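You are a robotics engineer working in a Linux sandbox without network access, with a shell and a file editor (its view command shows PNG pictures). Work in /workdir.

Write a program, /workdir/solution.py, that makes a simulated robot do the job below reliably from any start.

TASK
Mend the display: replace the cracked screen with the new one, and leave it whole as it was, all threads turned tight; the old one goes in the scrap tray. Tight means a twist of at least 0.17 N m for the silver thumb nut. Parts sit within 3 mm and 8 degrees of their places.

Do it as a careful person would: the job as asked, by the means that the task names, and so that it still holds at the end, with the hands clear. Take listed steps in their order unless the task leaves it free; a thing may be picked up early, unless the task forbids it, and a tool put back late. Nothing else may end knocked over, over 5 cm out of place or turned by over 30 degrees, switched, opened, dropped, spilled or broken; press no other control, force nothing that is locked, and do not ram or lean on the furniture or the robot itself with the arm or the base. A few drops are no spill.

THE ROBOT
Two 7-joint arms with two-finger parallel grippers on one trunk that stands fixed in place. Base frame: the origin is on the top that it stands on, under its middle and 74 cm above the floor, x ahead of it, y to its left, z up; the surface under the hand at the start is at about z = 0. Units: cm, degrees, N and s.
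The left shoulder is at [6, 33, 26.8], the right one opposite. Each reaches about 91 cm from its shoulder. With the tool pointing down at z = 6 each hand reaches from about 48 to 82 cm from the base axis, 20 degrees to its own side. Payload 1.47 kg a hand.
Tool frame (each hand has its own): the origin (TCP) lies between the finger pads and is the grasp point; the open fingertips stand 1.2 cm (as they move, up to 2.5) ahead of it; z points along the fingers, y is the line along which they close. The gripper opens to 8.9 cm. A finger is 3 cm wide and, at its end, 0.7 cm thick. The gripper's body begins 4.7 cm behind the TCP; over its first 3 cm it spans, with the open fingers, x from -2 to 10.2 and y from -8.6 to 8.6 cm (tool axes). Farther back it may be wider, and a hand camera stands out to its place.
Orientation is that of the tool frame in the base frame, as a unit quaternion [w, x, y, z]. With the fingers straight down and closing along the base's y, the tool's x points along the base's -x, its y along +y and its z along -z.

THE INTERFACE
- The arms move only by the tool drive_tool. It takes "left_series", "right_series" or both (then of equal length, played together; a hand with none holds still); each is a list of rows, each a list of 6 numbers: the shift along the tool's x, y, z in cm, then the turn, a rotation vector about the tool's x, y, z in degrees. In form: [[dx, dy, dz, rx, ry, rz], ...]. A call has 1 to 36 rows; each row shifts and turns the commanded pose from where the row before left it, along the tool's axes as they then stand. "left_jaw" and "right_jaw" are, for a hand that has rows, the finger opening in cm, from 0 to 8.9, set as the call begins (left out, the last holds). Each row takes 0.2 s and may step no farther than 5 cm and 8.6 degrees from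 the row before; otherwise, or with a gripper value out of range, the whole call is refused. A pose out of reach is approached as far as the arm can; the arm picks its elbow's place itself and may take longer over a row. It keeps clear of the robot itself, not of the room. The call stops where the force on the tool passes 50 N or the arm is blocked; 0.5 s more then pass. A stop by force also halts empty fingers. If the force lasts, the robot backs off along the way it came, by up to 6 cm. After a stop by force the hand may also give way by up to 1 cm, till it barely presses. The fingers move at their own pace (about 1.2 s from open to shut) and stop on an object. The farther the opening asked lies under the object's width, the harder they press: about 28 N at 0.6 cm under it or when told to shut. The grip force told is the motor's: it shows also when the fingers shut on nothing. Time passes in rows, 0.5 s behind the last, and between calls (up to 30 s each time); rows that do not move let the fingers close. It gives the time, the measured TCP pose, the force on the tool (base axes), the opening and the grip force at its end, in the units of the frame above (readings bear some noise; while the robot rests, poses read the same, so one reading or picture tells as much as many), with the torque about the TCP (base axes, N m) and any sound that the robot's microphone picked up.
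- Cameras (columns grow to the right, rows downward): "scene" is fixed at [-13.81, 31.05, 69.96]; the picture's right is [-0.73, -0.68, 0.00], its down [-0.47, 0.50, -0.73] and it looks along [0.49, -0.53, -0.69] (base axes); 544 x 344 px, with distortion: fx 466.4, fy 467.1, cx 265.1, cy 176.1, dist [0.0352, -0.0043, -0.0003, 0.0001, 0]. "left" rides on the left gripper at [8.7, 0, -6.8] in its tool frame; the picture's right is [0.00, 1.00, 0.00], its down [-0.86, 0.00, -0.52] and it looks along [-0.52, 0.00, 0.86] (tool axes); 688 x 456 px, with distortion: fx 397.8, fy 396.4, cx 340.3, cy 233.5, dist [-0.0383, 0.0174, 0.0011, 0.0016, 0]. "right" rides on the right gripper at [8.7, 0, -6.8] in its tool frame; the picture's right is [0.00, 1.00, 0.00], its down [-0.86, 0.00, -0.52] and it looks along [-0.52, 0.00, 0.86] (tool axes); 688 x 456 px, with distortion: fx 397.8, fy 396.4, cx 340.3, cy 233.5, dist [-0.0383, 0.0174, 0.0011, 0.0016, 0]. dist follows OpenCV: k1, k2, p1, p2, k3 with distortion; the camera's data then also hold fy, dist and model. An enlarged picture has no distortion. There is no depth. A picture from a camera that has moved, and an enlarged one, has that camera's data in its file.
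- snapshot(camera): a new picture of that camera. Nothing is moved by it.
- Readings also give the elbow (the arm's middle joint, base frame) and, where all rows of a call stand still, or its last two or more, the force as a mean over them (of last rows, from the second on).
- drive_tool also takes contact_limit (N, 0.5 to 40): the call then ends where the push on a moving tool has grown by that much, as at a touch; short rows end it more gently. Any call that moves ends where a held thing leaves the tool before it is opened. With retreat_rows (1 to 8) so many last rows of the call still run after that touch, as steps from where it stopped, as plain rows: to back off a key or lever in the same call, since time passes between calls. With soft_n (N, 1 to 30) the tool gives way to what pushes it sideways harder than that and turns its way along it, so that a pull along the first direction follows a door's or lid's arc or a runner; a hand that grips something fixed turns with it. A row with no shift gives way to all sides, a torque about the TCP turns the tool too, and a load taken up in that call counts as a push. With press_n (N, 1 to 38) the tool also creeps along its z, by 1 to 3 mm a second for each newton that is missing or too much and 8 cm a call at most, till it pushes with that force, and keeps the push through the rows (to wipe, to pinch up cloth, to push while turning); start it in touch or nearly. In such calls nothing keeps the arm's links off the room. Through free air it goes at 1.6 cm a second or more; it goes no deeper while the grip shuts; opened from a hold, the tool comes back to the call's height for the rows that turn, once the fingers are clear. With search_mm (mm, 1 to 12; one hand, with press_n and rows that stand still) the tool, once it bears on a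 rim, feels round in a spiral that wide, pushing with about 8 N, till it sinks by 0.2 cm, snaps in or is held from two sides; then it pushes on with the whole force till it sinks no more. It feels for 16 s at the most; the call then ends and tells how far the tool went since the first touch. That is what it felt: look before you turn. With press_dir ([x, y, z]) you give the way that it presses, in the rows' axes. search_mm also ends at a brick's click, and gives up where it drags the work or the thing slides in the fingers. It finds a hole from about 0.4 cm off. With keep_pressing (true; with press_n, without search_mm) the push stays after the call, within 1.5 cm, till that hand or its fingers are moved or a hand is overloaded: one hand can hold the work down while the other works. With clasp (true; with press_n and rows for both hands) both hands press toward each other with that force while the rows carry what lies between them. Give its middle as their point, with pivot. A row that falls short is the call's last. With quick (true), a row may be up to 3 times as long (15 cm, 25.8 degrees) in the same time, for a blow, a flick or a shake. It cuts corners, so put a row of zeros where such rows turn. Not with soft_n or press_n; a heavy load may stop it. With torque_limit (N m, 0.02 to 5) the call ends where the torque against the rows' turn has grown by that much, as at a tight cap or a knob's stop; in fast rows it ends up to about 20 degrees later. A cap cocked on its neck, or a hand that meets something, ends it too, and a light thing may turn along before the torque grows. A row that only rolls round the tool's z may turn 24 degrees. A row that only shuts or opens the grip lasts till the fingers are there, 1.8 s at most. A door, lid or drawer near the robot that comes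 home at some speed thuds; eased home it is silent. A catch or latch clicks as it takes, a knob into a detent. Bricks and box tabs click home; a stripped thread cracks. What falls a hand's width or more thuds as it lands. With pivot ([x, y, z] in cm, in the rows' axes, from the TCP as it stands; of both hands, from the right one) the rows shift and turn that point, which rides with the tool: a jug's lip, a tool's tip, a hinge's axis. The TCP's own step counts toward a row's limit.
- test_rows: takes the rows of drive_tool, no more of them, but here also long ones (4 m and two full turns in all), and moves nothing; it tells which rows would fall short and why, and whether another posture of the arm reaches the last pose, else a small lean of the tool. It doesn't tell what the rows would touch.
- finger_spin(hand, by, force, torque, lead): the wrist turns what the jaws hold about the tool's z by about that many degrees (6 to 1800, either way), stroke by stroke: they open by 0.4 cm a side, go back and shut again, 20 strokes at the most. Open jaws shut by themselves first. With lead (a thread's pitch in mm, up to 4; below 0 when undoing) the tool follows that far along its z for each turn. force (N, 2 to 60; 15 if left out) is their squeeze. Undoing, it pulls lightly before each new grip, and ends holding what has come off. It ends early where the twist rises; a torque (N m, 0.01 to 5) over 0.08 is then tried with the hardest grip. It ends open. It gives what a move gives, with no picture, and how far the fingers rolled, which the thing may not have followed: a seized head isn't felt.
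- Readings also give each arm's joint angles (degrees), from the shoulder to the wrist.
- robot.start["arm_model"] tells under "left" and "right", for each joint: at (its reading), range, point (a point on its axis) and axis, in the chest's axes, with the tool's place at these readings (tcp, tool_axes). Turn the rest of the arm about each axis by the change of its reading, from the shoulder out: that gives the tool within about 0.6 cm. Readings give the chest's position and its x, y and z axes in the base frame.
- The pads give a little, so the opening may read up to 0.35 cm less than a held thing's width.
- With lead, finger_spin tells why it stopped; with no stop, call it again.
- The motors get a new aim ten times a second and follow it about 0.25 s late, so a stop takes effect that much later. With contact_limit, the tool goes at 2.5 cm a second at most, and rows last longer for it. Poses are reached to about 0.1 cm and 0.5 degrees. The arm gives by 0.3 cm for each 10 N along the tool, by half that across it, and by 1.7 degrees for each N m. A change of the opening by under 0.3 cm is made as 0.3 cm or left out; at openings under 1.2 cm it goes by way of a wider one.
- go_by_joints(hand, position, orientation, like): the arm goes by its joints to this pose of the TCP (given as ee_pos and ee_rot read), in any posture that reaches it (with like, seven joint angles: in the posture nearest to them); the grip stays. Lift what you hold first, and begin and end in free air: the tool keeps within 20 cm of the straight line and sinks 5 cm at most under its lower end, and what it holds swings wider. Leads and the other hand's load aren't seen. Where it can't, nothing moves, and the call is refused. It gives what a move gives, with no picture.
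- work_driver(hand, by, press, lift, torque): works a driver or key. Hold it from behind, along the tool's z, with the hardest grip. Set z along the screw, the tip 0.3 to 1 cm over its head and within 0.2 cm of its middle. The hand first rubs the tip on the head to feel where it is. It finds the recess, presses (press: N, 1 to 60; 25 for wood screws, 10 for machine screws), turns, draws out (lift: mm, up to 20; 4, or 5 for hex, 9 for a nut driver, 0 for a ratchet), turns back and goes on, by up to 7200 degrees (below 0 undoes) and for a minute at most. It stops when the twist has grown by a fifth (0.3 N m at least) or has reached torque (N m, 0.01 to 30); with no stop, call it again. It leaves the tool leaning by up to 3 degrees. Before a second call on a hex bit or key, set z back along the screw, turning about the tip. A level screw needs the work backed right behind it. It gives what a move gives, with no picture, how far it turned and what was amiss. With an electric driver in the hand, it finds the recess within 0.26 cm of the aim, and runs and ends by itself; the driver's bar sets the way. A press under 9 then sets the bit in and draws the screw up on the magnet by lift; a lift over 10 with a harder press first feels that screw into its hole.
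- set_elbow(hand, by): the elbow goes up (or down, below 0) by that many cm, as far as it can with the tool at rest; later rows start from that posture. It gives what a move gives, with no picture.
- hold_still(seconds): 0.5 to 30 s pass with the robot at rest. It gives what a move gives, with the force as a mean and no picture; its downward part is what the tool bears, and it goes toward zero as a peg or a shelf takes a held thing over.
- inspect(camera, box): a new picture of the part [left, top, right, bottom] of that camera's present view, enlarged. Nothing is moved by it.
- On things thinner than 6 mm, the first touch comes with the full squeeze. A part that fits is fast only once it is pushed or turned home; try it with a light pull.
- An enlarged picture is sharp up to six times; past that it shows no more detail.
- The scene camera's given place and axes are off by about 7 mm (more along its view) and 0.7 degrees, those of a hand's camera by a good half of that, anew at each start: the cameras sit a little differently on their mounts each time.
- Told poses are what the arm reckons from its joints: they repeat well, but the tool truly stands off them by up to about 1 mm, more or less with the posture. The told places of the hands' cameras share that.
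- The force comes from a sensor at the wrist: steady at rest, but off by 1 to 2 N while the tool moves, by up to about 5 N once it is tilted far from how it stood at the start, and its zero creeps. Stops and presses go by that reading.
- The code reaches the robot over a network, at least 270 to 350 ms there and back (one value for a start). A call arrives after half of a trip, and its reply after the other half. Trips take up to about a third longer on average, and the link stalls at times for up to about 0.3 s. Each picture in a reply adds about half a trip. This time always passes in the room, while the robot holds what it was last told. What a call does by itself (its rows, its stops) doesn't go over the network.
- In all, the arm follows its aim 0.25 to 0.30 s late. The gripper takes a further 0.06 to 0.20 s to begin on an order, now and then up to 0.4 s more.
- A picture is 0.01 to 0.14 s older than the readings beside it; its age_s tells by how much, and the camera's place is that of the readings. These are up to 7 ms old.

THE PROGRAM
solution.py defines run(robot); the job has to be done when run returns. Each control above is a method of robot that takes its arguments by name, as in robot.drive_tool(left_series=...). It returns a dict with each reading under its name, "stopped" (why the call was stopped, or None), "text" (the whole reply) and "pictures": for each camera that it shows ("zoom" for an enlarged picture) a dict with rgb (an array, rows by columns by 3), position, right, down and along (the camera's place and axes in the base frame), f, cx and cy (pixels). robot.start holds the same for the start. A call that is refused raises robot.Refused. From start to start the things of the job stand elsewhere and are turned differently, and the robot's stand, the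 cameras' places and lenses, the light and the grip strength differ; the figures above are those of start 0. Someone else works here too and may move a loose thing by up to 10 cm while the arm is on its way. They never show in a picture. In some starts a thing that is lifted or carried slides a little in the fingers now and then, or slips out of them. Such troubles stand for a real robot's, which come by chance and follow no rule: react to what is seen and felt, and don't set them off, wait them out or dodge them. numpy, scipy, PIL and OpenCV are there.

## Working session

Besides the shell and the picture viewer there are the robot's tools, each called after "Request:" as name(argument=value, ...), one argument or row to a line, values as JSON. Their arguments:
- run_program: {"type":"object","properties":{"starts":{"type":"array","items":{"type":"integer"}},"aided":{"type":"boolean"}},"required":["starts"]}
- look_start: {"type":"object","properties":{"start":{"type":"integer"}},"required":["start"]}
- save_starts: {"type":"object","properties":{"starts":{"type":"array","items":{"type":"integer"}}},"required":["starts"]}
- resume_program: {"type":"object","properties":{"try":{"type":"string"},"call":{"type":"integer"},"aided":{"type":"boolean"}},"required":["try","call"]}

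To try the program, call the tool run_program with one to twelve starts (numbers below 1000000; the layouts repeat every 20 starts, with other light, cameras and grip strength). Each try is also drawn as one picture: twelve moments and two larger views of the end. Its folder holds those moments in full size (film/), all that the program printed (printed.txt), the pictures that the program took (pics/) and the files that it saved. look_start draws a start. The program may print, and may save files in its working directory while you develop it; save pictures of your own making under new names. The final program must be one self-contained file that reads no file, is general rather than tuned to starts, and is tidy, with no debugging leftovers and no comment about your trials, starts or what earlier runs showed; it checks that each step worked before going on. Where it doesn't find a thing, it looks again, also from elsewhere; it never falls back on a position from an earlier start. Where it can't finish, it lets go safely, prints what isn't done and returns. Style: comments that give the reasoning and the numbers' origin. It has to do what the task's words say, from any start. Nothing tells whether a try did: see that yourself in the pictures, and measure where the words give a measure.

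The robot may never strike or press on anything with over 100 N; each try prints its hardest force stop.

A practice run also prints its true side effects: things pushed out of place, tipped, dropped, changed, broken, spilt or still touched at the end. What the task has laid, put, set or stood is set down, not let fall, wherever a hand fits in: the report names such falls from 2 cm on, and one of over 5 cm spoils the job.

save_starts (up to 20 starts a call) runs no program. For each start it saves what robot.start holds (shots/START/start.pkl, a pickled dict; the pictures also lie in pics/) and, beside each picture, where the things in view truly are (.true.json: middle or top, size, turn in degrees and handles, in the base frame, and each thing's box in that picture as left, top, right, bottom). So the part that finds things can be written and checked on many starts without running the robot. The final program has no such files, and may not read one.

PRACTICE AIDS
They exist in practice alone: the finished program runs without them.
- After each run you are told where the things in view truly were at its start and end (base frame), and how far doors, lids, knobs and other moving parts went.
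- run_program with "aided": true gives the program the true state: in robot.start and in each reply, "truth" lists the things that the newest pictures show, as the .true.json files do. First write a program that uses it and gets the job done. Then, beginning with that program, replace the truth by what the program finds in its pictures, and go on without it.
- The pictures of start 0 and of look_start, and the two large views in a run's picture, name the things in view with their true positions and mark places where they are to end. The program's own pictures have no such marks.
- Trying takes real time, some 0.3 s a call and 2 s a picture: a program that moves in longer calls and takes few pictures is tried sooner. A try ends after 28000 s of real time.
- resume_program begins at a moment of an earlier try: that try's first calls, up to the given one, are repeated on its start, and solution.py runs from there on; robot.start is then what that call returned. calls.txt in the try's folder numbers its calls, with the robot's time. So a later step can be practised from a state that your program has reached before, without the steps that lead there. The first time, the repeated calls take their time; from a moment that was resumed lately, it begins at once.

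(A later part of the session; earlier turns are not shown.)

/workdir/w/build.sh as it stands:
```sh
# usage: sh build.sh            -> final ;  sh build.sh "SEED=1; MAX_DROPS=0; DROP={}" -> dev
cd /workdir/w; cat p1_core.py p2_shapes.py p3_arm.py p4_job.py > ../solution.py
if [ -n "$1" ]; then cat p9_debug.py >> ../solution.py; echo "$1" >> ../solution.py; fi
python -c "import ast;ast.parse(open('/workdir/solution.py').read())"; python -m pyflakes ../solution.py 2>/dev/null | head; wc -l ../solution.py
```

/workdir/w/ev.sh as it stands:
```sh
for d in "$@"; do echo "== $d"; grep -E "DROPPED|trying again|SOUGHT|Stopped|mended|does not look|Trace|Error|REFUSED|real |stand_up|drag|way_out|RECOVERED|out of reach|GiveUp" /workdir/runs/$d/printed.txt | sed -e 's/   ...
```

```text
                                                                                                                                                                                                                                                                                                                                                                                                                                                                                                                                                                                                                                                                                                                                                                                                                                                                                                                                                                                                                                                                                                                                                                                                                                                                                                                                                                                                                                                                                                                                                                                                                                                                           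                                                                                                                                                                                                                                                                                                                                                                                                                                                                                                                                                                                                                                                                                                                                                                                                                                                                                                                       .

start 62: the program ran to its end; ended at 781 s after 378 calls; force stops 0; side effects: none; picture: runs/056_start62/film.png
truly, at the start (base frame, cm): new screen middle [25.5, 0.5, 1.6], turned -87.0 degrees; clear cover window middle [28.0, -19.0, 3.2], turned -90.0 degrees; black front bezel middle [28.0, -19.0, 3.8], turned -90.0 degrees; silver thumb nut middle [28.0, -13.4, 4.9], turned -90.0 degrees; silver thumb nut middle [28.0, -24.6, 4.9], turned -90.0 degrees; cracked screen middle [28.0, -19.0, 2.6], turned -90.0 degrees; scrap tray top [31.5, -39.0, 0.4], turned -90.0 degrees; scrap tray middle [31.5, -39.0, 1.1], turned -90.0 degrees; panel back case middle [28.0, -19.0, 2.9], turned -90.0 degrees; display leaflet middle [56.4, -24.3, 13.3], turned -87.0 degrees; pilot punch middle [28.9, 15.6, 1.8], turned -90.0 degrees; yellow die spring middle [35.5, 17.5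, 1.9], turned -90.0 degrees; black stop cap middle [41.5, 17.5, 0.9], turned -90.0 degrees; square punch middle [28.9, 19.6, 1.8], turned -90.0 degrees; yellow die spring middle [35.5, 24.0, 1.9], turned -90.0 degrees; black stop cap middle [41.5, 24.0, 0.9], turned -90.0 degrees
truly, at the end (base frame, cm): new screen middle [27.9, -18.9, 2.6], turned -91.0 degrees; clear cover window middle [28.0, -19.0, 3.2], turned -90.0 degrees; black front bezel middle [28.0, -19.0, 3.8], turned -90.0 degrees; silver thumb nut middle [28.1, -13.4, 4.9], turned -6.0 degrees; silver thumb nut middle [28.0, -24.6, 4.9], turned -7.0 degrees; cracked screen middle [32.0, -39.0, 0.8], turned 1.0 degrees; scrap tray top [31.5, -39.0, 0.4], turned -90.0 degrees; display leaflet middle [56.4, -24.3, 13.3], turned -87.0 degrees; panel back case middle [28.0, -19.0, 2.9], turned -90.0 degrees; scrap tray middle [31.5, -39.0, 1.1], turned -90.0 degrees; pilot punch middle [28.9, 15.6, 1.8], turned -90.0 degrees; yellow die spring middle [35.5, 17.5, 1.9], turned -90.0 degrees
                                                                                                                                                                                                                                                                                                                                                                                                                                                                                                                                                                                                                                                                                                                                                                                                                                                                                                                                                                                                                                                                                                                                                                                                                                                                                                                                                                          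                                                                                                                                                                                                                                                                                                                                                                                                                                                                                                                                                                                                                                                                                                                                                                                                                                                                                                                                                                                                                                                                                                                                                                                                                        .

start 67: the program ran to its end; ended at 684 s after 333 calls; force stops 0; side effects: none; picture: runs/056_start67/film.png
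truly, at the start (base frame, cm): new screen middle [20.5, 5.5, 1.6], turned -87.0 degrees; clear cover window middle [23.0, -14.0, 3.2], turned -90.0 degrees; black front bezel middle [23.0, -14.0, 3.8], turned -90.0 degrees; silver thumb nut middle [23.0, -8.4, 4.9], turned -90.0 degrees; silver thumb nut middle [23.0, -19.6, 4.9], turned -90.0 degrees; cracked screen middle [23.0, -14.0, 2.6], turned -90.0 degrees; scrap tray top [26.5, -34.0, 0.4], turned -90.0 degrees; display leaflet middle [53.8, -12.3, 13.3], turned -81.0 degrees; scrap tray middle [26.5, -34.0, 1.1], turned -90.0 degrees; panel back case middle [23.0, -14.0, 2.9], turned -90.0 degrees; black stop cap middle [36.5, 22.5, 0.9], turned -90.0 degrees; yellow die spring middle [30.5, 22.5, 1.9], turned -90.0 degrees; pilot punch middle [23.9, 20.6, 1.8], turned -90.0 degrees
truly, at the end (base frame, cm): new screen middle [22.9, -14.1, 2.6], turned -90.0 degrees; clear cover window middle [22.9, -14.1, 3.2], turned -90.0 degrees; black front bezel middle [22.9, -14.0, 3.8], turned -90.0 degrees; silver thumb nut middle [23.0, -8.4, 4.9], turned -9.0 degrees; silver thumb nut middle [23.0, -19.6, 4.9], turned -9.0 degrees; cracked screen middle [26.8, -33.8, 0.8], turned 0.0 degrees; scrap tray top [26.5, -34.0, 0.4], turned -90.0 degrees; display leaflet middle [53.8, -12.3, 13.3], turned -81.0 degrees; panel back case middle [23.0, -14.0, 2.9], turned -90.0 degrees; scrap tray middle [26.5, -34.0, 1.1], turned -90.0 degrees
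                                                                                                                                                                                                                                                                                                                                                                                                                                                                                                                                                                                                                                                                                                                                                                                                                                                                                                                                                                                                                                                                                                                                                                                                                                                                                                                                                                                                                                                                                                                                                                                                                                                                                                                                                                                                                                                                                                                                                                                                                                                                                                                                                                                                                                                                                                                                                                                                                                                                                                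                                                                                                  .

start 69: the program ran to its end; ended at 696 s after 337 calls; force stops 0; side effects: none; picture: runs/056_start69/film.png
truly, at the start (base frame, cm): new screen middle [20.5, 5.5, 1.6], turned -87.0 degrees; clear cover window middle [23.0, -14.0, 3.2], turned -90.0 degrees; black front bezel middle [23.0, -14.0, 3.8], turned -90.0 degrees; silver thumb nut middle [23.0, -8.4, 4.9], turned -90.0 degrees; silver thumb nut middle [23.0, -19.6, 4.9], turned -90.0 degrees; cracked screen middle [23.0, -14.0, 2.6], turned -90.0 degrees; scrap tray top [26.5, -34.0, 0.4], turned -90.0 degrees; display leaflet middle [49.5, -25.3, 13.3], turned -94.0 degrees; scrap tray middle [26.5, -34.0, 1.1], turned -90.0 degrees; panel back case middle [23.0, -14.0, 2.9], turned -90.0 degrees
truly, at the end (base frame, cm): new screen middle [23.1, -14.0, 2.6], turned -90.0 degrees; clear cover window middle [23.0, -13.9, 3.2], turned -90.0 degrees; black front bezel middle [23.1, -14.0, 3.8], turned -90.0 degrees; silver thumb nut middle [23.1, -8.4, 4.9], turned -7.0 degrees; silver thumb nut middle [23.0, -19.6, 4.9], turned -12.0 degrees; cracked screen middle [26.7, -33.8, 0.8], turned 0.0 degrees; scrap tray top [26.5, -34.0, 0.4], turned -90.0 degrees; display leaflet middle [49.5, -25.3, 13.3], turned -94.0 degrees; panel back case middle [23.0, -14.0, 2.9], turned -90.0 degrees; scrap tray middle [26.5, -34.0, 1.1], turned -90.0 degrees
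                                                                                                                                                                                                                                                                                                                                                                                                                                                                                                                                                                                                                                                                                                                                                                                                                                                                                                                                                                                                                                                                                                                                                                                                                                                                                                                                                                                                                                                                                                                                                                                                                                                                                                                                                                                                                                                                                                                                                                                                                                                                                                                                                                                                                                                                                                                                                                                                                                                                                                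                                                                                                  .

start 71: the program ran to its end; ended at 706 s after 341 calls; force stops 0; side effects: none; picture: runs/056_start71/film.png
truly, at the start (base frame, cm): new screen middle [25.5, 5.5, 1.6], turned -87.0 degrees; clear cover window middle [28.0, -14.0, 3.2], turned -90.0 degrees; black front bezel middle [28.0, -14.0, 3.8], turned -90.0 degrees; silver thumb nut middle [28.0, -8.4, 4.9], turned -90.0 degrees; silver thumb nut middle [28.0, -19.6, 4.9], turned -90.0 degrees; cracked screen middle [28.0, -14.0, 2.6], turned -90.0 degrees; scrap tray top [31.5, -34.0, 0.4], turned -90.0 degrees; display leaflet middle [57.4, -6.3, 13.3], turned -96.0 degrees; scrap tray middle [31.5, -34.0, 1.1], turned -90.0 degrees; black stop cap middle [41.5, 22.5, 0.9], turned -90.0 degrees; yellow die spring middle [35.5, 22.5, 1.9], turned -90.0 degrees; panel back case middle [28.0, -14.0, 2.9], turned -90.0 degrees; pilot punch middle [28.9, 20.6, 1.8], turned -90.0 degrees; black stop cap middle [41.5, 29.0, 0.9], turned -90.0 degrees; yellow die spring middle [35.5, 29.0, 1.9], turned -90.0 degrees; square punch middle [28.9, 24.6, 1.8], turned -90.0 degrees
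truly, at the end (base frame, cm): new screen middle [28.0, -13.9, 2.6], turned -91.0 degrees; clear cover window middle [28.0, -13.9, 3.2], turned -91.0 degrees; black front bezel middle [28.0, -14.0, 3.8], turned -91.0 degrees; silver thumb nut middle [28.1, -8.4, 4.9], turned -9.0 degrees; silver thumb nut middle [28.0, -19.6, 4.9], turned -25.0 degrees; cracked screen middle [31.3, -33.0, 0.8], turned 0.0 degrees; scrap tray top [31.5, -34.0, 0.4], turned -90.0 degrees; display leaflet middle [57.4, -6.3, 13.3], turned -96.0 degrees; panel back case middle [28.0, -14.0, 2.9], turned -90.0 degrees; scrap tray middle [31.5, -34.0, 1.1], turned -90.0 degrees
                                                                                                                                                                                                                                                                                                                                                                                                                                                                                                                                                                                                                                                                                                                                                                                                                                                                                                                                                                                                                                                                                                                                                                                                                                                                                                                                                                                                                                                                                                                                                                                                                                                                                                                                                                                                   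                                                                                                                                                                                                                                                                                                                                                                                                                                                                                                                                                                                                                                                                                                                                                                                               .

start 74: the program ran to its end; ended at 789 s after 374 calls; force stops 0; side effects: none; picture: runs/056_start74/film.png
truly, at the start (base frame, cm): new screen middle [20.5, 5.5, 1.6], turned -87.0 degrees; clear cover window middle [23.0, -14.0, 3.2], turned -90.0 degrees; black front bezel middle [23.0, -14.0, 3.8], turned -90.0 degrees; silver thumb nut middle [23.0, -8.4, 4.9], turned -90.0 degrees; silver thumb nut middle [23.0, -19.6, 4.9], turned -90.0 degrees; cracked screen middle [23.0, -14.0, 2.6], turned -90.0 degrees; scrap tray top [26.5, -34.0, 0.4], turned -90.0 degrees; display leaflet middle [52.0, -9.6, 13.3], turned -82.0 degrees; scrap tray middle [26.5, -34.0, 1.1], turned -90.0 degrees; panel back case middle [23.0, -14.0, 2.9], turned -90.0 degrees; black stop cap middle [36.5, 22.5, 0.9], turned -90.0 degrees; yellow die spring middle [30.5, 22.5, 1.9], turned -90.0 degrees
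truly, at the end (base frame, cm): new screen middle [23.0, -14.0, 2.6], turned -91.0 degrees; clear cover window middle [23.0, -14.0, 3.2], turned -91.0 degrees; black front bezel middle [23.0, -14.0, 3.8], turned -91.0 degrees; silver thumb nut middle [23.1, -8.4, 4.9], turned -12.0 degrees; silver thumb nut middle [22.9, -19.6, 4.9], turned -9.0 degrees; cracked screen middle [26.6, -34.2, 0.8], turned 1.0 degrees; scrap tray top [26.5, -34.0, 0.4], turned -90.0 degrees; display leaflet middle [52.0, -9.6, 13.3], turned -82.0 degrees; panel back case middle [23.0, -14.0, 2.9], turned -91.0 degrees; scrap tray middle [26.5, -34.0, 1.1], turned -90.0 degrees
                                                                                                                                                                                                                                                                                                                                                                                                                                                                                                                                                                                                                                                                                                                                                                                                                                                                                                                                                                                                                                                                                                                                                                                                                                                                                                                                                                                                                                                                                                                                                                                                                                                                                                                                                                                                   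                                                                                                                                                                                                                                                                                                                                                                                                                                                                                                                                                                                                                                                                                                                                                                                               .

start 75: the program ran to its end; ended at 763 s after 379 calls; force stops 0; side effects: none; picture: runs/056_start75/film.png
truly, at the start (base frame, cm): new screen middle [25.5, 0.5, 1.6], turned -87.0 degrees; clear cover window middle [28.0, -19.0, 3.2], turned -90.0 degrees; black front bezel middle [28.0, -19.0, 3.8], turned -90.0 degrees; silver thumb nut middle [28.0, -13.4, 4.9], turned -90.0 degrees; silver thumb nut middle [28.0, -24.6, 4.9], turned -90.0 degrees; cracked screen middle [28.0, -19.0, 2.6], turned -90.0 degrees; scrap tray top [31.5, -39.0, 0.4], turned -90.0 degrees; display leaflet middle [54.3, -7.0, 13.3], turned -91.0 degrees; scrap tray middle [31.5, -39.0, 1.1], turned -90.0 degrees; panel back case middle [28.0, -19.0, 2.9], turned -90.0 degrees; pilot punch middle [28.9, 15.6, 1.8], turned -90.0 degrees; yellow die spring middle [35.5, 17.5, 1.9], turned -90.0 degrees; black stop cap middle [41.5, 17.5, 0.9], turned -90.0 degrees; square punch middle [28.9, 19.6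, 1.8], turned -90.0 degrees; steel dowel middle [23.9, 17.6, 2.0], turned -90.0 degrees; yellow die spring middle [35.5, 24.0, 1.9], turned -90.0 degrees
truly, at the end (base frame, cm): new screen middle [28.0, -18.9, 2.6], turned -91.0 degrees; clear cover window middle [28.0, -18.9, 3.2], turned -91.0 degrees; black front bezel middle [28.0, -18.9, 3.8], turned -91.0 degrees; silver thumb nut middle [28.1, -13.4, 4.9], turned -11.0 degrees; silver thumb nut middle [28.0, -24.6, 4.9], turned -12.0 degrees; cracked screen middle [31.7, -39.0, 0.8], turned 0.0 degrees; scrap tray top [31.5, -39.0, 0.4], turned -90.0 degrees; display leaflet middle [54.3, -7.0, 13.3], turned -91.0 degrees; panel back case middle [28.0, -19.0, 2.9], turned -91.0 degrees; scrap tray middle [31.5, -39.0, 1.1], turned -90.0 degrees; pilot punch middle [28.9, 15.6, 1.8], turned -90.0 degrees; yellow die spring middle [35.5, 17.5, 1.9], turned -90.0 degrees
                                                                                                                                                                                                                                                                                                                                                                                                                                                                                                                                                                                                                                                                                                                                                                                                                                                                                                                                                                                                                                                                                                                                                                                                                                                                                                                                                                                                                                                                                                        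                                                                                                                                                                                                                                                                                                                                                                                                                                                                                                                                                                                                                                                                                                                                                                                                                                                                                                                                                                                                                                                                                          .

start 78: the program ran to its end; ended at 681 s after 327 calls; force stops 0; side effects: none; picture: runs/056_start78/film.png
truly, at the start (base frame, cm): new screen middle [20.5, 5.5, 1.6], turned -87.0 degrees; clear cover window middle [23.0, -14.0, 3.2], turned -90.0 degrees; black front bezel middle [23.0, -14.0, 3.8], turned -90.0 degrees; silver thumb nut middle [23.0, -8.4, 4.9], turned -90.0 degrees; silver thumb nut middle [23.0, -19.6, 4.9], turned -90.0 degrees; cracked screen middle [23.0, -14.0, 2.6], turned -90.0 degrees; scrap tray top [26.5, -34.0, 0.4], turned -90.0 degrees; display leaflet middle [50.1, -3.9, 13.3], turned -89.0 degrees; scrap tray middle [26.5, -34.0, 1.1], turned -90.0 degrees;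 panel back case middle [23.0, -14.0, 2.9], turned -90.0 degrees; black stop cap middle [36.5, 22.5, 0.9], turned -90.0 degrees; yellow die spring middle [30.5, 22.5, 1.9], turned -90.0 degrees
truly, at the end (base frame, cm): new screen middle [23.1, -14.0, 2.6], turned -90.0 degrees; clear cover window middle [23.1, -13.9, 3.2], turned -90.0 degrees; black front bezel middle [23.1, -13.9, 3.8], turned -90.0 degrees; silver thumb nut middle [23.0, -8.4, 4.9], turned -7.0 degrees; silver thumb nut middle [23.0, -19.6, 4.9], turned -9.0 degrees; cracked screen middle [26.9, -33.9, 0.8], turned 0.0 degrees; scrap tray top [26.5, -34.0, 0.4], turned -90.0 degrees; display leaflet middle [50.1, -3.9, 13.3], turned -89.0 degrees; panel back case middle [23.0, -14.0, 2.9], turned -90.0 degrees; scrap tray middle [26.5, -34.0, 1.1], turned -90.0 degrees
                                                                                                                                                                                                                                                                                                                                                                                                                                                                                                                                                                                                                                                                                                                                                                                                                                                                                                                                                                                                                                                                                                                                                                                                                                                                                                                                                                                                                                                                                                                                                                                                  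                                                                                                                                                                                                                                                                                                                                                                                                                                                                                                                                                                                                                                                                                                                                                                                                                                                                                                                                                                                                .

start 88: the program ran to its end; ended at 841 s after 425 calls; force stops 0; side effects: none; picture: runs/056_start88/film.png
truly, at the start (base frame, cm): new screen middle [20.5, -4.5, 1.6], turned -87.0 degrees; clear cover window middle [23.0, -24.0, 3.2], turned -90.0 degrees; black front bezel middle [23.0, -24.0, 3.8], turned -90.0 degrees; silver thumb nut middle [23.0, -18.4, 4.9], turned -90.0 degrees; silver thumb nut middle [23.0, -29.6, 4.9], turned -90.0 degrees; cracked screen middle [23.0, -24.0, 2.6], turned -90.0 degrees; scrap tray top [26.5, -44.0, 0.4], turned -90.0 degrees; display leaflet middle [48.5, -12.4, 13.3], turned -93.0 degrees; black stop cap middle [36.5, 12.5, 0.9], turned -90.0 degrees; yellow die spring middle [30.5, 12.5, 1.9], turned -90.0 degrees; pilot punch middle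 [23.9, 10.6, 1.8], turned -90.0 degrees; scrap tray middle [26.5, -44.0, 1.1], turned -90.0 degrees; square punch middle [23.9, 14.6, 1.8], turned -90.0 degrees; black stop cap middle [36.5, 19.0, 0.9], turned -90.0 degrees; yellow die spring middle [30.5, 19.0, 1.9], turned -90.0 degrees; panel back case middle [23.0, -24.0, 2.9], turned -90.0 degrees
truly, at the end (base frame, cm): new screen middle [23.0, -23.9, 2.6], turned -91.0 degrees; clear cover window middle [22.9, -23.9, 3.2], turned -90.0 degrees; black front bezel middle [22.9, -23.9, 3.8], turned -90.0 degrees; silver thumb nut middle [23.1, -18.4, 4.9], turned -10.0 degrees; silver thumb nut middle [23.0, -29.6, 4.9], turned -51.0 degrees; cracked screen middle [26.2, -44.3, 0.8], turned 0.0 degrees; scrap tray top [26.5, -44.0, 0.4], turned -90.0 degrees; display leaflet middle [48.5, -12.4, 13.3], turned -93.0 degrees; panel back case middle [23.0, -24.0, 2.9], turned -90.0 degrees; yellow die spring middle [30.5, 12.5, 1.9], turned -90.0 degrees; black stop cap middle [36.5, 12.5, 0.9], turned -90.0 degrees; pilot punch middle [23.9, 10.6, 1.8], turned -90.0 degrees; square punch middle [23.9, 14.6, 1.8], turned -90.0 degrees
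                                                                                                                                                                                                                                                                                                                                                                                                                                                                                                                                                                                                                                                                                                                                                                                                                                                                                                                                                                                                                                                                                                                                                                                                                                                                                                                                                                                                                                                                                                                                                                                                                                                                                                                                                                                                                                                                                                                                                                                                                                                                                                                                                                                                                                                                                                                                                                                                                                                                                                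                                                                                                  .

start 60: the program ran to its end; ended at 698 s after 334 calls; force stops 0; side effects: none; picture: runs/056_start60/film.png
truly, at the start (base frame, cm): new screen middle [25.5, 5.5, 1.6], turned -87.0 degrees; clear cover window middle [28.0, -14.0, 3.2], turned -90.0 degrees; black front bezel middle [28.0, -14.0, 3.8], turned -90.0 degrees; silver thumb nut middle [28.0, -8.4, 4.9], turned -90.0 degrees; silver thumb nut middle [28.0, -19.6, 4.9], turned -90.0 degrees; cracked screen middle [28.0, -14.0, 2.6], turned -90.0 degrees; scrap tray top [31.5, -34.0, 0.4], turned -90.0 degrees; scrap tray middle [31.5, -34.0, 1.1], turned -90.0 degrees; panel back case middle [28.0, -14.0, 2.9], turned -90.0 degrees; display leaflet middle [59.6, -19.3, 13.3], turned -95.0 degrees; pilot punch middle [28.9, 20.6, 1.8], turned -90.0 degrees; yellow die spring middle [35.5, 22.5, 1.9], turned -90.0 degrees; black stop cap middle [41.5, 22.5, 0.9], turned -90.0 degrees; square punch middle [28.9, 24.6, 1.8], turned -90.0 degrees; steel dowel middle [23.9, 22.6, 2.0], turned -90.0 degrees; yellow die spring middle [35.5, 29.0, 1.9], turned -90.0 degrees
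truly, at the end (base frame, cm): new screen middle [28.1, -13.9, 2.6], turned -90.0 degrees; clear cover window middle [28.1, -14.0, 3.2], turned -90.0 degrees; black front bezel middle [28.1, -13.9, 3.8], turned -91.0 degrees; silver thumb nut middle [28.1, -8.4, 4.9], turned -7.0 degrees; silver thumb nut middle [28.0, -19.6, 4.9], turned -7.0 degrees; cracked screen middle [29.7, -33.2, 0.8], turned 0.0 degrees; scrap tray top [31.5, -34.0, 0.4], turned -90.0 degrees; display leaflet middle [59.6, -19.3, 13.3], turned -95.0 degrees; panel back case middle [28.0, -14.0, 2.9], turned -91.0 degrees; scrap tray middle [31.5, -34.0, 1.1], turned -90.0 degrees
                                                                                                                                                                                                                                                                                                                                                                                                                                                                                                                                                                                                                                                                                                                                                                                                                                                                                                                                                                                                                                                                                                                                                                                                                                                                                                                                                                                                                                                                                                                                                                                                                                                                                                                                                                                                   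                                                                                                                                                                                                                                                                                                                                                                                                                                                                                                                                                                                                                                                                                                                                                                                               .
```

```bash
cd /workdir/runs; sh ../w/ev.sh 056*; grep -h " grip " 056*/printed.txt | awk '{print $4,$5}' | sort | uniq -c | head -3; grep -h -E " grip (bezel|window|cracked|new)" 056_start51/printed.txt 056_start88/printed.txt 056_start54/printed.txt
```

```text
== 056_start51
The display is mended.
real 979 robot 759
== 056_start54
second nut: it is not where it was
 t594 c289 SOUGHT second nut EST [ 34.91 -15.01 0.75] yaw 90 tilt 0
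The display is mended.
real 954 robot 747
== 056_start55
The display is mended.
real 971 robot 757
== 056_start60
The display is mended.
real 907 robot 698
== 056_start62
The display is mended.
real 969 robot 781
== 056_start67
The display is mended.
real 899 robot 684
== 056_start69
The display is mended.
real 943 robot 696
== 056_start71
The display is mended.
real 943 robot 705
== 056_start74
first nut: it is not where it was
 t510 c247 SOUGHT first nut EST [ 35.68 -25.09 0.75] yaw 90 tilt 0
The display is mended.
real 1033 robot 788
== 056_start75
The display is mended.
real 994 robot 763
== 056_start78
The display is mended.
real 866 robot 680
== 056_start88
first nut: it is not where it was
 t569 c295 SOUGHT first nut EST [ 34.27 -30.86 0.75] yaw 90 tilt 0
The display is mended.
real 1060 robot 841
      4 bezel [
      1 bezel [-0.
      2 bezel [-0.01
  t270 c110 grip bezel [-0.04 -0.    1.74] ov1.22 h90 l0 F[-0.3  0.3  0.7] w6.00
  t294 c123 grip window [-0.08 -0.    1.65] ov0.99 h90 l0 F[0.  0.  0.7] w5.59
  t325 c142 grip cracked screen [-0.06 -0.    2.28] ov0.83 h90 l0 F[-1.  -0.2  2.1] w5.20
  t361 c160 grip new screen [-0.05  0.    1.96] ov1.15 h93 l-0 F[-0.6  0.2  0.5] w5.20
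  t403 c183 grip window [-0.04 -0.    1.6 ] ov1.04 h90 l-0 F[-0.2  0.2  0.5] w5.59
  t433 c201 grip bezel [-0.03  0.    1.75] ov1.21 h90 l0 F[-0.2 -0.2  0.6] w6.00
  t280 c118 grip bezel [-0.02 -0.    1.72] ov1.24 h90 l0 F[ 0.9 -0.1  1.1] w6.00
  t303 c131 grip window [-0.02 -0.    1.61] ov1.03 h90 l0 F[ 0.1 -0.3  0.9] w5.61
  t334 c149 grip cracked screen [ 0.02 -0.    2.29] ov0.82 h90 l0 F[ 1.3 -0.2  2. ] w5.19
  t398 c191 grip cracked screen [0.02 0.   2.27] ov0.84 h90 l0 F[-0.8  0.3  3.8] w5.19
  t438 c212 grip new screen [ 0.01 -0.    1.97] ov1.14 h92 l0 F[-0.1 -0.5  0.5] w5.19
  t471 c231 grip window [-0.04 -0.    1.65] ov0.99 h90 l0 F[-0.5 -0.3  0.7] w5.61
  t500 c249 grip bezel [-0.   -0.    1.68] ov1.28 h89 l0 F[-0.6 -0.6  0.5] w6.00
  t272 c112 grip bezel [-0.03  0.    1.71] ov1.25 h90 l0 F[-0.2  0.3  0.8] w6.00
  t298 c126 grip window [-0.02 -0.    1.59] ov1.05 h90 l0 F[ 0.1 -0.2  0.5] w5.60
  t328 c145 grip cracked screen [-0.02  0.    2.27] ov0.84 h90 l0 F[-0.3  0.9  2.5] w5.20
  t361 c163 grip new screen [0.06 0.   1.97] ov1.14 h93 l0 F[-0.3 -0.2  0.5] w5.20
  t394 c183 grip window [0.02 0.   1.61] ov1.03 h90 l0 F[-0.5 -0.1  0.6] w5.60
  t425 c202 grip bezel [0.   0.   1.73] ov1.23 h90 l0 F[-0.3  0.   0.8] w6.00
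```

```bash
cd /workdir/runs; ls 056_start51 056_start51/film; cut -c1-220 056_start51/printed.txt | head -150
```

```text
056_start51:
calls.txt
film
film.png
log2.json
pics
printed.txt
solution.py

056_start51/film:
00_0s.png
01_26s.png
02_56s.png
03_102s.png
04_134s.png
05_176s.png
06_225s.png
07_284s.png
08_357s.png
09_514s.png
10_642s.png
11_760s.png
    #0 survey CLOSED [ 27.78 -14.5    0.    89.8    0.     0.  ] q0.98 29s
    #1 calibrate CLOSED [ 27.82 -14.31   0.07  89.82   0.     0.  ] q0.99
    #2 calibrate CLOSED [ 27.75 -14.     0.02  89.94   0.     0.  ] q0.97
    #3 calibrate CLOSED [ 28.03 -13.69   0.11  89.99   0.     0.  ] q0.97
    #4 calibrate CLOSED [ 27.83 -13.76   0.07  90.09   0.     0.  ] q0.98
    #5 calibrate CLOSED [ 27.91 -13.75   0.09  90.1    0.     0.  ] q0.93
  t39 c25 calibrate  [ 28.11 -14.03   0.    90.02   0.     0.  ] [-0.08 -0.26 -0.08  0.04 -0.51 -0.23] [0. 0. 0. 0. 0. 0.]
    #0 find_fixture RACK [32.01  5.42  0.    0.07  0.    0.  ] q0.82 9s
    #0 find_fixture TRAY [ 31.59 -34.02   0.   180.08   0.     0.  ] q0.69 9s
  t39 c25 find_leaflet  [18.  17.9 18.  18.  18.  18.1 18.1]
    #0 survey SCREEN [25.64  5.44  1.2  92.94  0.    0.  ] q0.93
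    #6 recognise SCREEN [25.6   5.49  1.2  93.03  0.    0.  ] q0.96
  t54 c29 plan_places  left [ 29.79 -33.12   0.4  180.08] [array([19.44,  2.5 ,  1.2 ]), array([19.45, -4.65,  1.2 ]), array([ 19.45, -12.2 ,   1.2 ]), array([-5.6, -8. ,  0. ]), array([ 5.6, -8. ,  0. ])]
  t54 c29 survey  
    #7 recognise NUT [ 28.12 -19.63   4.2   90.02   0.     0.  ] q1.00
      weight -0.16 z7.12 F[-0.15  0.08  0.16]
      weight 0.22 z8.05 F[ 0.    0.22 -0.22]
      weight 0.26 z8.55 F[ 0.02  0.25 -0.26]
  t141 c59 grip first nut [0.03 0.   2.94] ov1.13 h240 l0 F[ 0.   0.3 -0.3] w2.23
  t144 c60 unscrew first nut 
  t156 c63 lower first nut -0.02
    #8 recognise NUT [ 36.13 -19.65   0.    90.08   0.     0.  ] q1.00
  t159 c66 lay first nut 
    #9 recognise NUT [28.12 -8.51  4.2  90.02  0.    0.  ] q1.00
      weight 0.10 z7.12 F[-0.03  0.11 -0.1 ]
      weight 0.22 z8.05 F[-0.05  0.17 -0.22]
      weight 0.35 z8.55 F[-0.12  0.24 -0.35]
  t243 c96 grip second nut [0.06 0.   2.94] ov1.13 h240 l-0 F[ 0.   0.2 -0.4] w2.21
  t245 c97 unscrew second nut 
  t258 c100 lower second nut -0.01
    #10 recognise NUT [36.11 -8.55  0.   89.92  0.    0.  ] q1.00
  t261 c103 lay second nut 
    #11 find_studs STUDS [ 28.18 -14.05   0.    90.02   0.     0.  ] q0.94
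  t270 c110 grip bezel [-0.04 -0.    1.74] ov1.22 h90 l0 F[-0.3  0.3  0.7] w6.00
  t280 c113 lower bezel -0.01
    #12 recognise BEZEL [40.35  5.32  1.2  89.95  0.    0.  ] q0.83
  t284 c116 lay bezel 
    #13 find_studs STUDS [ 28.18 -14.03   0.    90.11   0.     0.  ] q0.94
  t294 c123 grip window [-0.08 -0.    1.65] ov0.99 h90 l0 F[0.  0.  0.7] w5.59
  t305 c126 lower window -0.01
    #14 recognise WINDOW [32.8   5.29  1.2  89.71  0.    0.  ] q0.94
  t308 c129 lay window 
    #15 scrap SCREEN [ 28.19 -14.09   2.2   89.85   0.     0.  ] q0.96
    #15 scrap SCREEN [ 28.19 -14.09   2.2  269.85   0.     0.  ] q0.68 LOW
    #16 find_studs STUDS [ 28.18 -14.06   0.    90.06   0.     0.  ] q0.88
  t325 c142 grip cracked screen [-0.06 -0.    2.28] ov0.83 h90 l0 F[-1.  -0.2  2.1] w5.20
  t340 c145 lower cracked screen -0.02
    #17 recognise SCREEN [  29.9   -33.21    0.4  -179.78    0.      0.  ] q0.99
  t343 c148 lay cracked screen 
    #18 find_studs STUDS [ 28.17 -14.03   0.    89.99   0.     0.  ] q0.90
    #19 recognise SCREEN [25.59  5.51  1.2  93.03  0.    0.  ] q0.96
    #20 recognise SCREEN [25.58  5.47  1.2  93.07  0.    0.  ] q0.90
  t361 c160 grip new screen [-0.05  0.    1.96] ov1.15 h93 l-0 F[-0.6  0.2  0.5] w5.20
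  t370 c163 lower new screen 2.44
    !! t379 c164 the left tool went since the first touch: [-0.28, 0.21, 0.01] stopped in row 3 (left hand): it sank and bears again, or is held from two sides; the commanded pose is now the measured one
  t383 c167 lower new screen -0.03
    #21 recognise SCREEN [ 28.05 -13.9    2.2   90.13   0.     0.  ] q0.97
  t386 c170 fit new screen 
    #22 find_studs STUDS [ 28.04 -13.97   0.    90.09   0.     0.  ] q0.90
    #23 recognise WINDOW [32.8   5.31  1.2  89.73  0.    0.  ] q0.94
    #24 recognise WINDOW [32.8   5.3   1.2  89.78  0.    0.  ] q0.93
  t403 c183 grip window [-0.04 -0.    1.6 ] ov1.04 h90 l-0 F[-0.2  0.2  0.5] w5.59
  t414 c186 lower window -0.01
  t418 c188 fit window 
    #25 find_studs STUDS [ 28.12 -13.96   0.    90.56   0.     0.  ] q0.77
    #26 recognise BEZEL [40.32  5.34  1.2  89.87  0.    0.  ] q0.81
    #27 recognise BEZEL [40.32  5.34  1.2  89.92  0.    0.  ] q0.76
  t433 c201 grip bezel [-0.03  0.    1.75] ov1.21 h90 l0 F[-0.2 -0.2  0.6] w6.00
  t442 c204 lower bezel 1.68
    !! t462 c205 the left tool went since the first touch: [-0.12, 0.13, 0.0]
  t465 c207 lower bezel 0.03
    #28 recognise BEZEL [ 28.02 -13.88   3.4   89.61   0.     0.  ] q0.94
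  t468 c210 fit bezel 
    #29 find_studs STUDS [ 28.1  -13.97   0.    89.68   0.     0.  ] q0.90
    #30 recognise NUT [ 36.13 -19.64   0.    90.08   0.     0.  ] q1.00
    #31 recognise NUT [ 36.13 -19.65   0.    90.08   0.     0.  ] q1.00
  t484 c223 grip first nut [-0.01  0.    2.72] ov1.35 h90 l0 F[-0.2 -0.1 -0.1] w2.21
  t495 c226 lower first nut 0.22
    !! t513 c227 the left tool went since the first touch: [0.02, 0.08, -0.01]
  t515 c229 lower first nut -0.02
    !! t582 c249 stopped in row 13 (left hand): the torque grew by the amount asked; the commanded pose is now the measured one
    #32 screw_on NUT [ 28.17 -19.6    4.25  89.68   0.     0.  ] q1.00
  t589 c254 screw_on first nut 
    #33 find_studs STUDS [ 28.17 -13.98   0.    90.07   0.     0.  ] q0.85
    #34 recognise NUT [36.11 -8.56  0.   89.92  0.    0.  ] q1.00
    #35 recognise NUT [36.1  -8.54  0.   89.92  0.    0.  ] q1.00
  t604 c267 grip second nut [0.05 0.   2.74] ov1.33 h90 l0 F[-0.4  0.   0. ] w2.21
  t616 c270 lower second nut 0.25
    !! t634 c271 the left tool went since the first touch: [-0.13, -0.1, -0.01]
  t636 c273 lower second nut -0.02
    !! t703 c293 stopped in row 13 (left hand): the torque grew by the amount asked; the commanded pose is now the measured one
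    #36 screw_on NUT [28.07 -8.51  4.26 90.07  0.    0.  ] q1.00
  t709 c298 screw_on second nut 
    #37 recognise NUT [ 28.11 -19.68   4.2   89.68   0.     0.  ] q1.00
  t733 c317 tighten first nut -1 8 9 12 14 19 19 18 20 25 29
    #38 recognise NUT [28.16 -8.42  4.2  90.07  0.    0.  ] q1.00
  t754 c335 tighten second nut 19 18 20 25 29 1 -5 12 10 12 14 16 20 24 23 29
    #39 inspect CLOSED [ 28.11 -14.02   0.    89.46   0.     0.  ] q0.95
    #39 inspect SCREEN [  29.87  -33.18    0.4  -179.72    0.      0.  ] q0.98
The display is mended.
real 979 robot 759
                                                                                                                                                                                                                            
```

View /workdir/runs/056_start51/film.png

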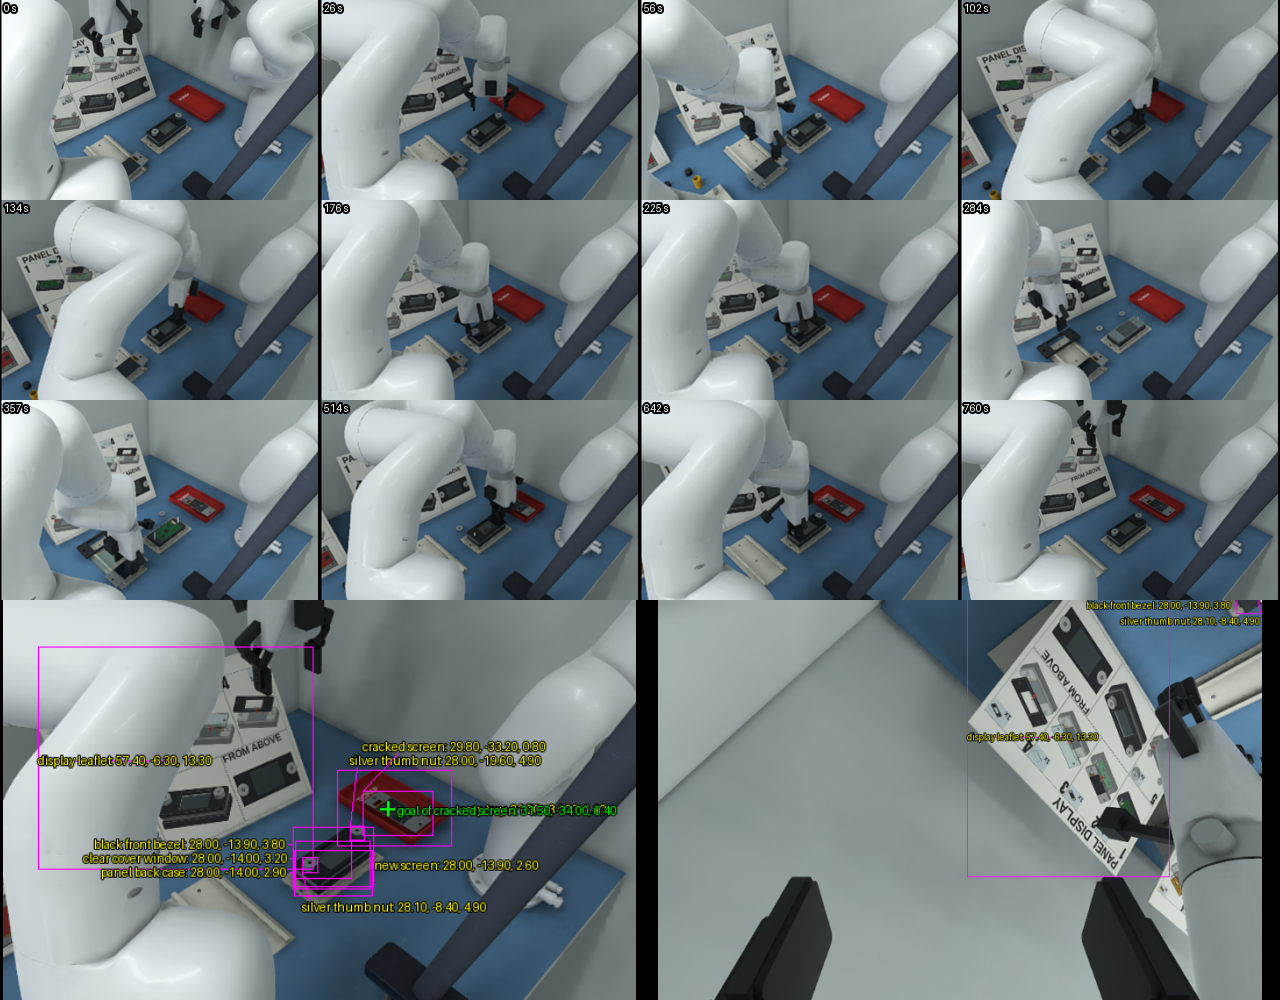

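```bash
cd /workdir/runs; for d in 056*; do echo "== $d $(grep -c 'first touch' $d/printed.txt)"; grep -E " lower " $d/printed.txt | awk '{printf "%s ", $NF} END {print ""}'; grep -E "tighten" $d/printed.txt | awk '{printf "%s %s %s | ", $(NF-2), $(NF-1), $NF} END {print ""}'; grep -E "LOW" $d/printed.txt | grep -v scrap | cut -c1-120; done
```

```text
== 056_start51 4
-0.02 -0.01 -0.01 -0.01 -0.02 2.44 -0.03 -0.01 1.68 0.03 0.22 -0.02 0.25 -0.02 
20 25 29 | 24 23 29 | 
== 056_start54 0
-0.01 0.09 0.00 0.03 -0.05 -0.05 0.00 0.01 -0.00 -0.05 
20 22 26 | -3 16 27 | 
    #35 recognise NUT [31.85 -7.58  0.   89.92  0.    0.  ] q0.00 LOW
    #38 seek TUMBLED_NUT [23.27 -8.49  5.14 89.6   0.    0.  ] q0.23 LOW
    #41 seek TUMBLED_NUT [ 34.9  -15.03   2.05  66.85  -0.86 179.78] q0.76 LOW 2s
== 056_start55 2
-0.01 0.04 -0.00 0.01 -0.01 -0.00 -0.05 2.06 0.02 0.02 -0.00 0.22 -0.02 
23 25 31 | 26 24 36 | 
== 056_start60 1
-0.02 -0.02 0.01 -0.01 -0.03 -0.01 -0.00 -0.01 0.21 -0.01 0.05 
19 26 27 | 15 24 27 | 
== 056_start62 2
0.02 0.09 0.02 -0.01 -0.03 -0.06 0.40 0.28 2.09 -0.01 -0.01 -0.03 -0.02 
17 23 26 | 9 25 27 | 
== 056_start67 0
-0.01 0.02 0.02 0.61 -0.11 -0.10 0.01 -0.01 0.02 0.01 
22 26 28 | 22 25 28 | 
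== 056_start69 1
0.00 0.04 -0.00 0.01 -0.06 -0.06 0.03 0.01 -0.04 0.15 -0.08 
26 26 37 | 21 22 30 | 
== 056_start71 1
0.03 0.02 0.00 0.04 -0.06 -0.07 -0.01 0.02 0.21 -0.01 0.00 
21 22 27 | 22 21 28 | 
== 056_start74 0
-0.00 -0.03 0.02 -0.02 -0.03 -0.04 -0.01 0.01 -0.02 -0.01 
25 27 33 | 29 28 37 | 
    #31 recognise NUT [ 30.01 -19.22   0.    90.16   0.     0.  ] q0.00 LOW
    #34 seek TUMBLED_NUT [ 23.02 -19.83   5.17  90.19   0.     0.  ] q0.13 LOW
    #37 seek TUMBLED_NUT [ 35.67 -25.1    2.07 -23.6   -0.04 180.59] q0.77 LOW
== 056_start75 1
-0.17 0.05 -0.01 0.01 0.01 0.47 0.00 0.06 0.27 0.24 -0.02 -0.03 
23 27 28 | 29 26 30 | 
== 056_start78 0
0.01 -0.03 -0.02 0.02 -0.01 -0.04 0.01 0.01 -0.01 -0.02 
24 26 29 | 22 22 28 | 
== 056_start88 0
0.06 0.04 0.19 0.01 -0.02 -0.03 -0.04 0.02 0.02 -0.40 -0.05 
24 26 31 | 23 25 28 | 
    #40 recognise NUT [ 31.74 -21.02   0.    89.84   0.     0.  ] q0.00 LOW
    #43 seek TUMBLED_NUT [ 23.17 -29.79   4.39  89.77   0.     0.  ] q0.16 LOW
    #43 seek TUMBLED_NUT [ 37.78 -28.49   3.62 121.11   0.   134.08] q0.49 LOW 7s
    #46 seek TUMBLED_NUT [ 34.26 -30.87   2.04  98.61  -0.54 179.49] q0.77 LOW
```

```bash
cd /workdir/runs; ls | wc -l; for d in */; do if ! grep -q DROPPED $d/printed.txt 2>/dev/null; then grep -H -m1 -E "not where it was" $d/printed.txt 2>/dev/null; fi; done | sed 's/printed.txt//' | cut -c1-80 | awk -F: '{print $2}' | sort | uniq -c; grep -l -i -E "crack(s|ing)|strip" */printed.txt | head; cd ../w; sh build.sh "SEED=7; MAX_DROPS=2; DROP={'nut':0.15,'bezel':0.3,'window':0.3,'screen':0.3}"
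```

```text
136
      2 first nut
      5 second nut
1660 ../solution.py
```

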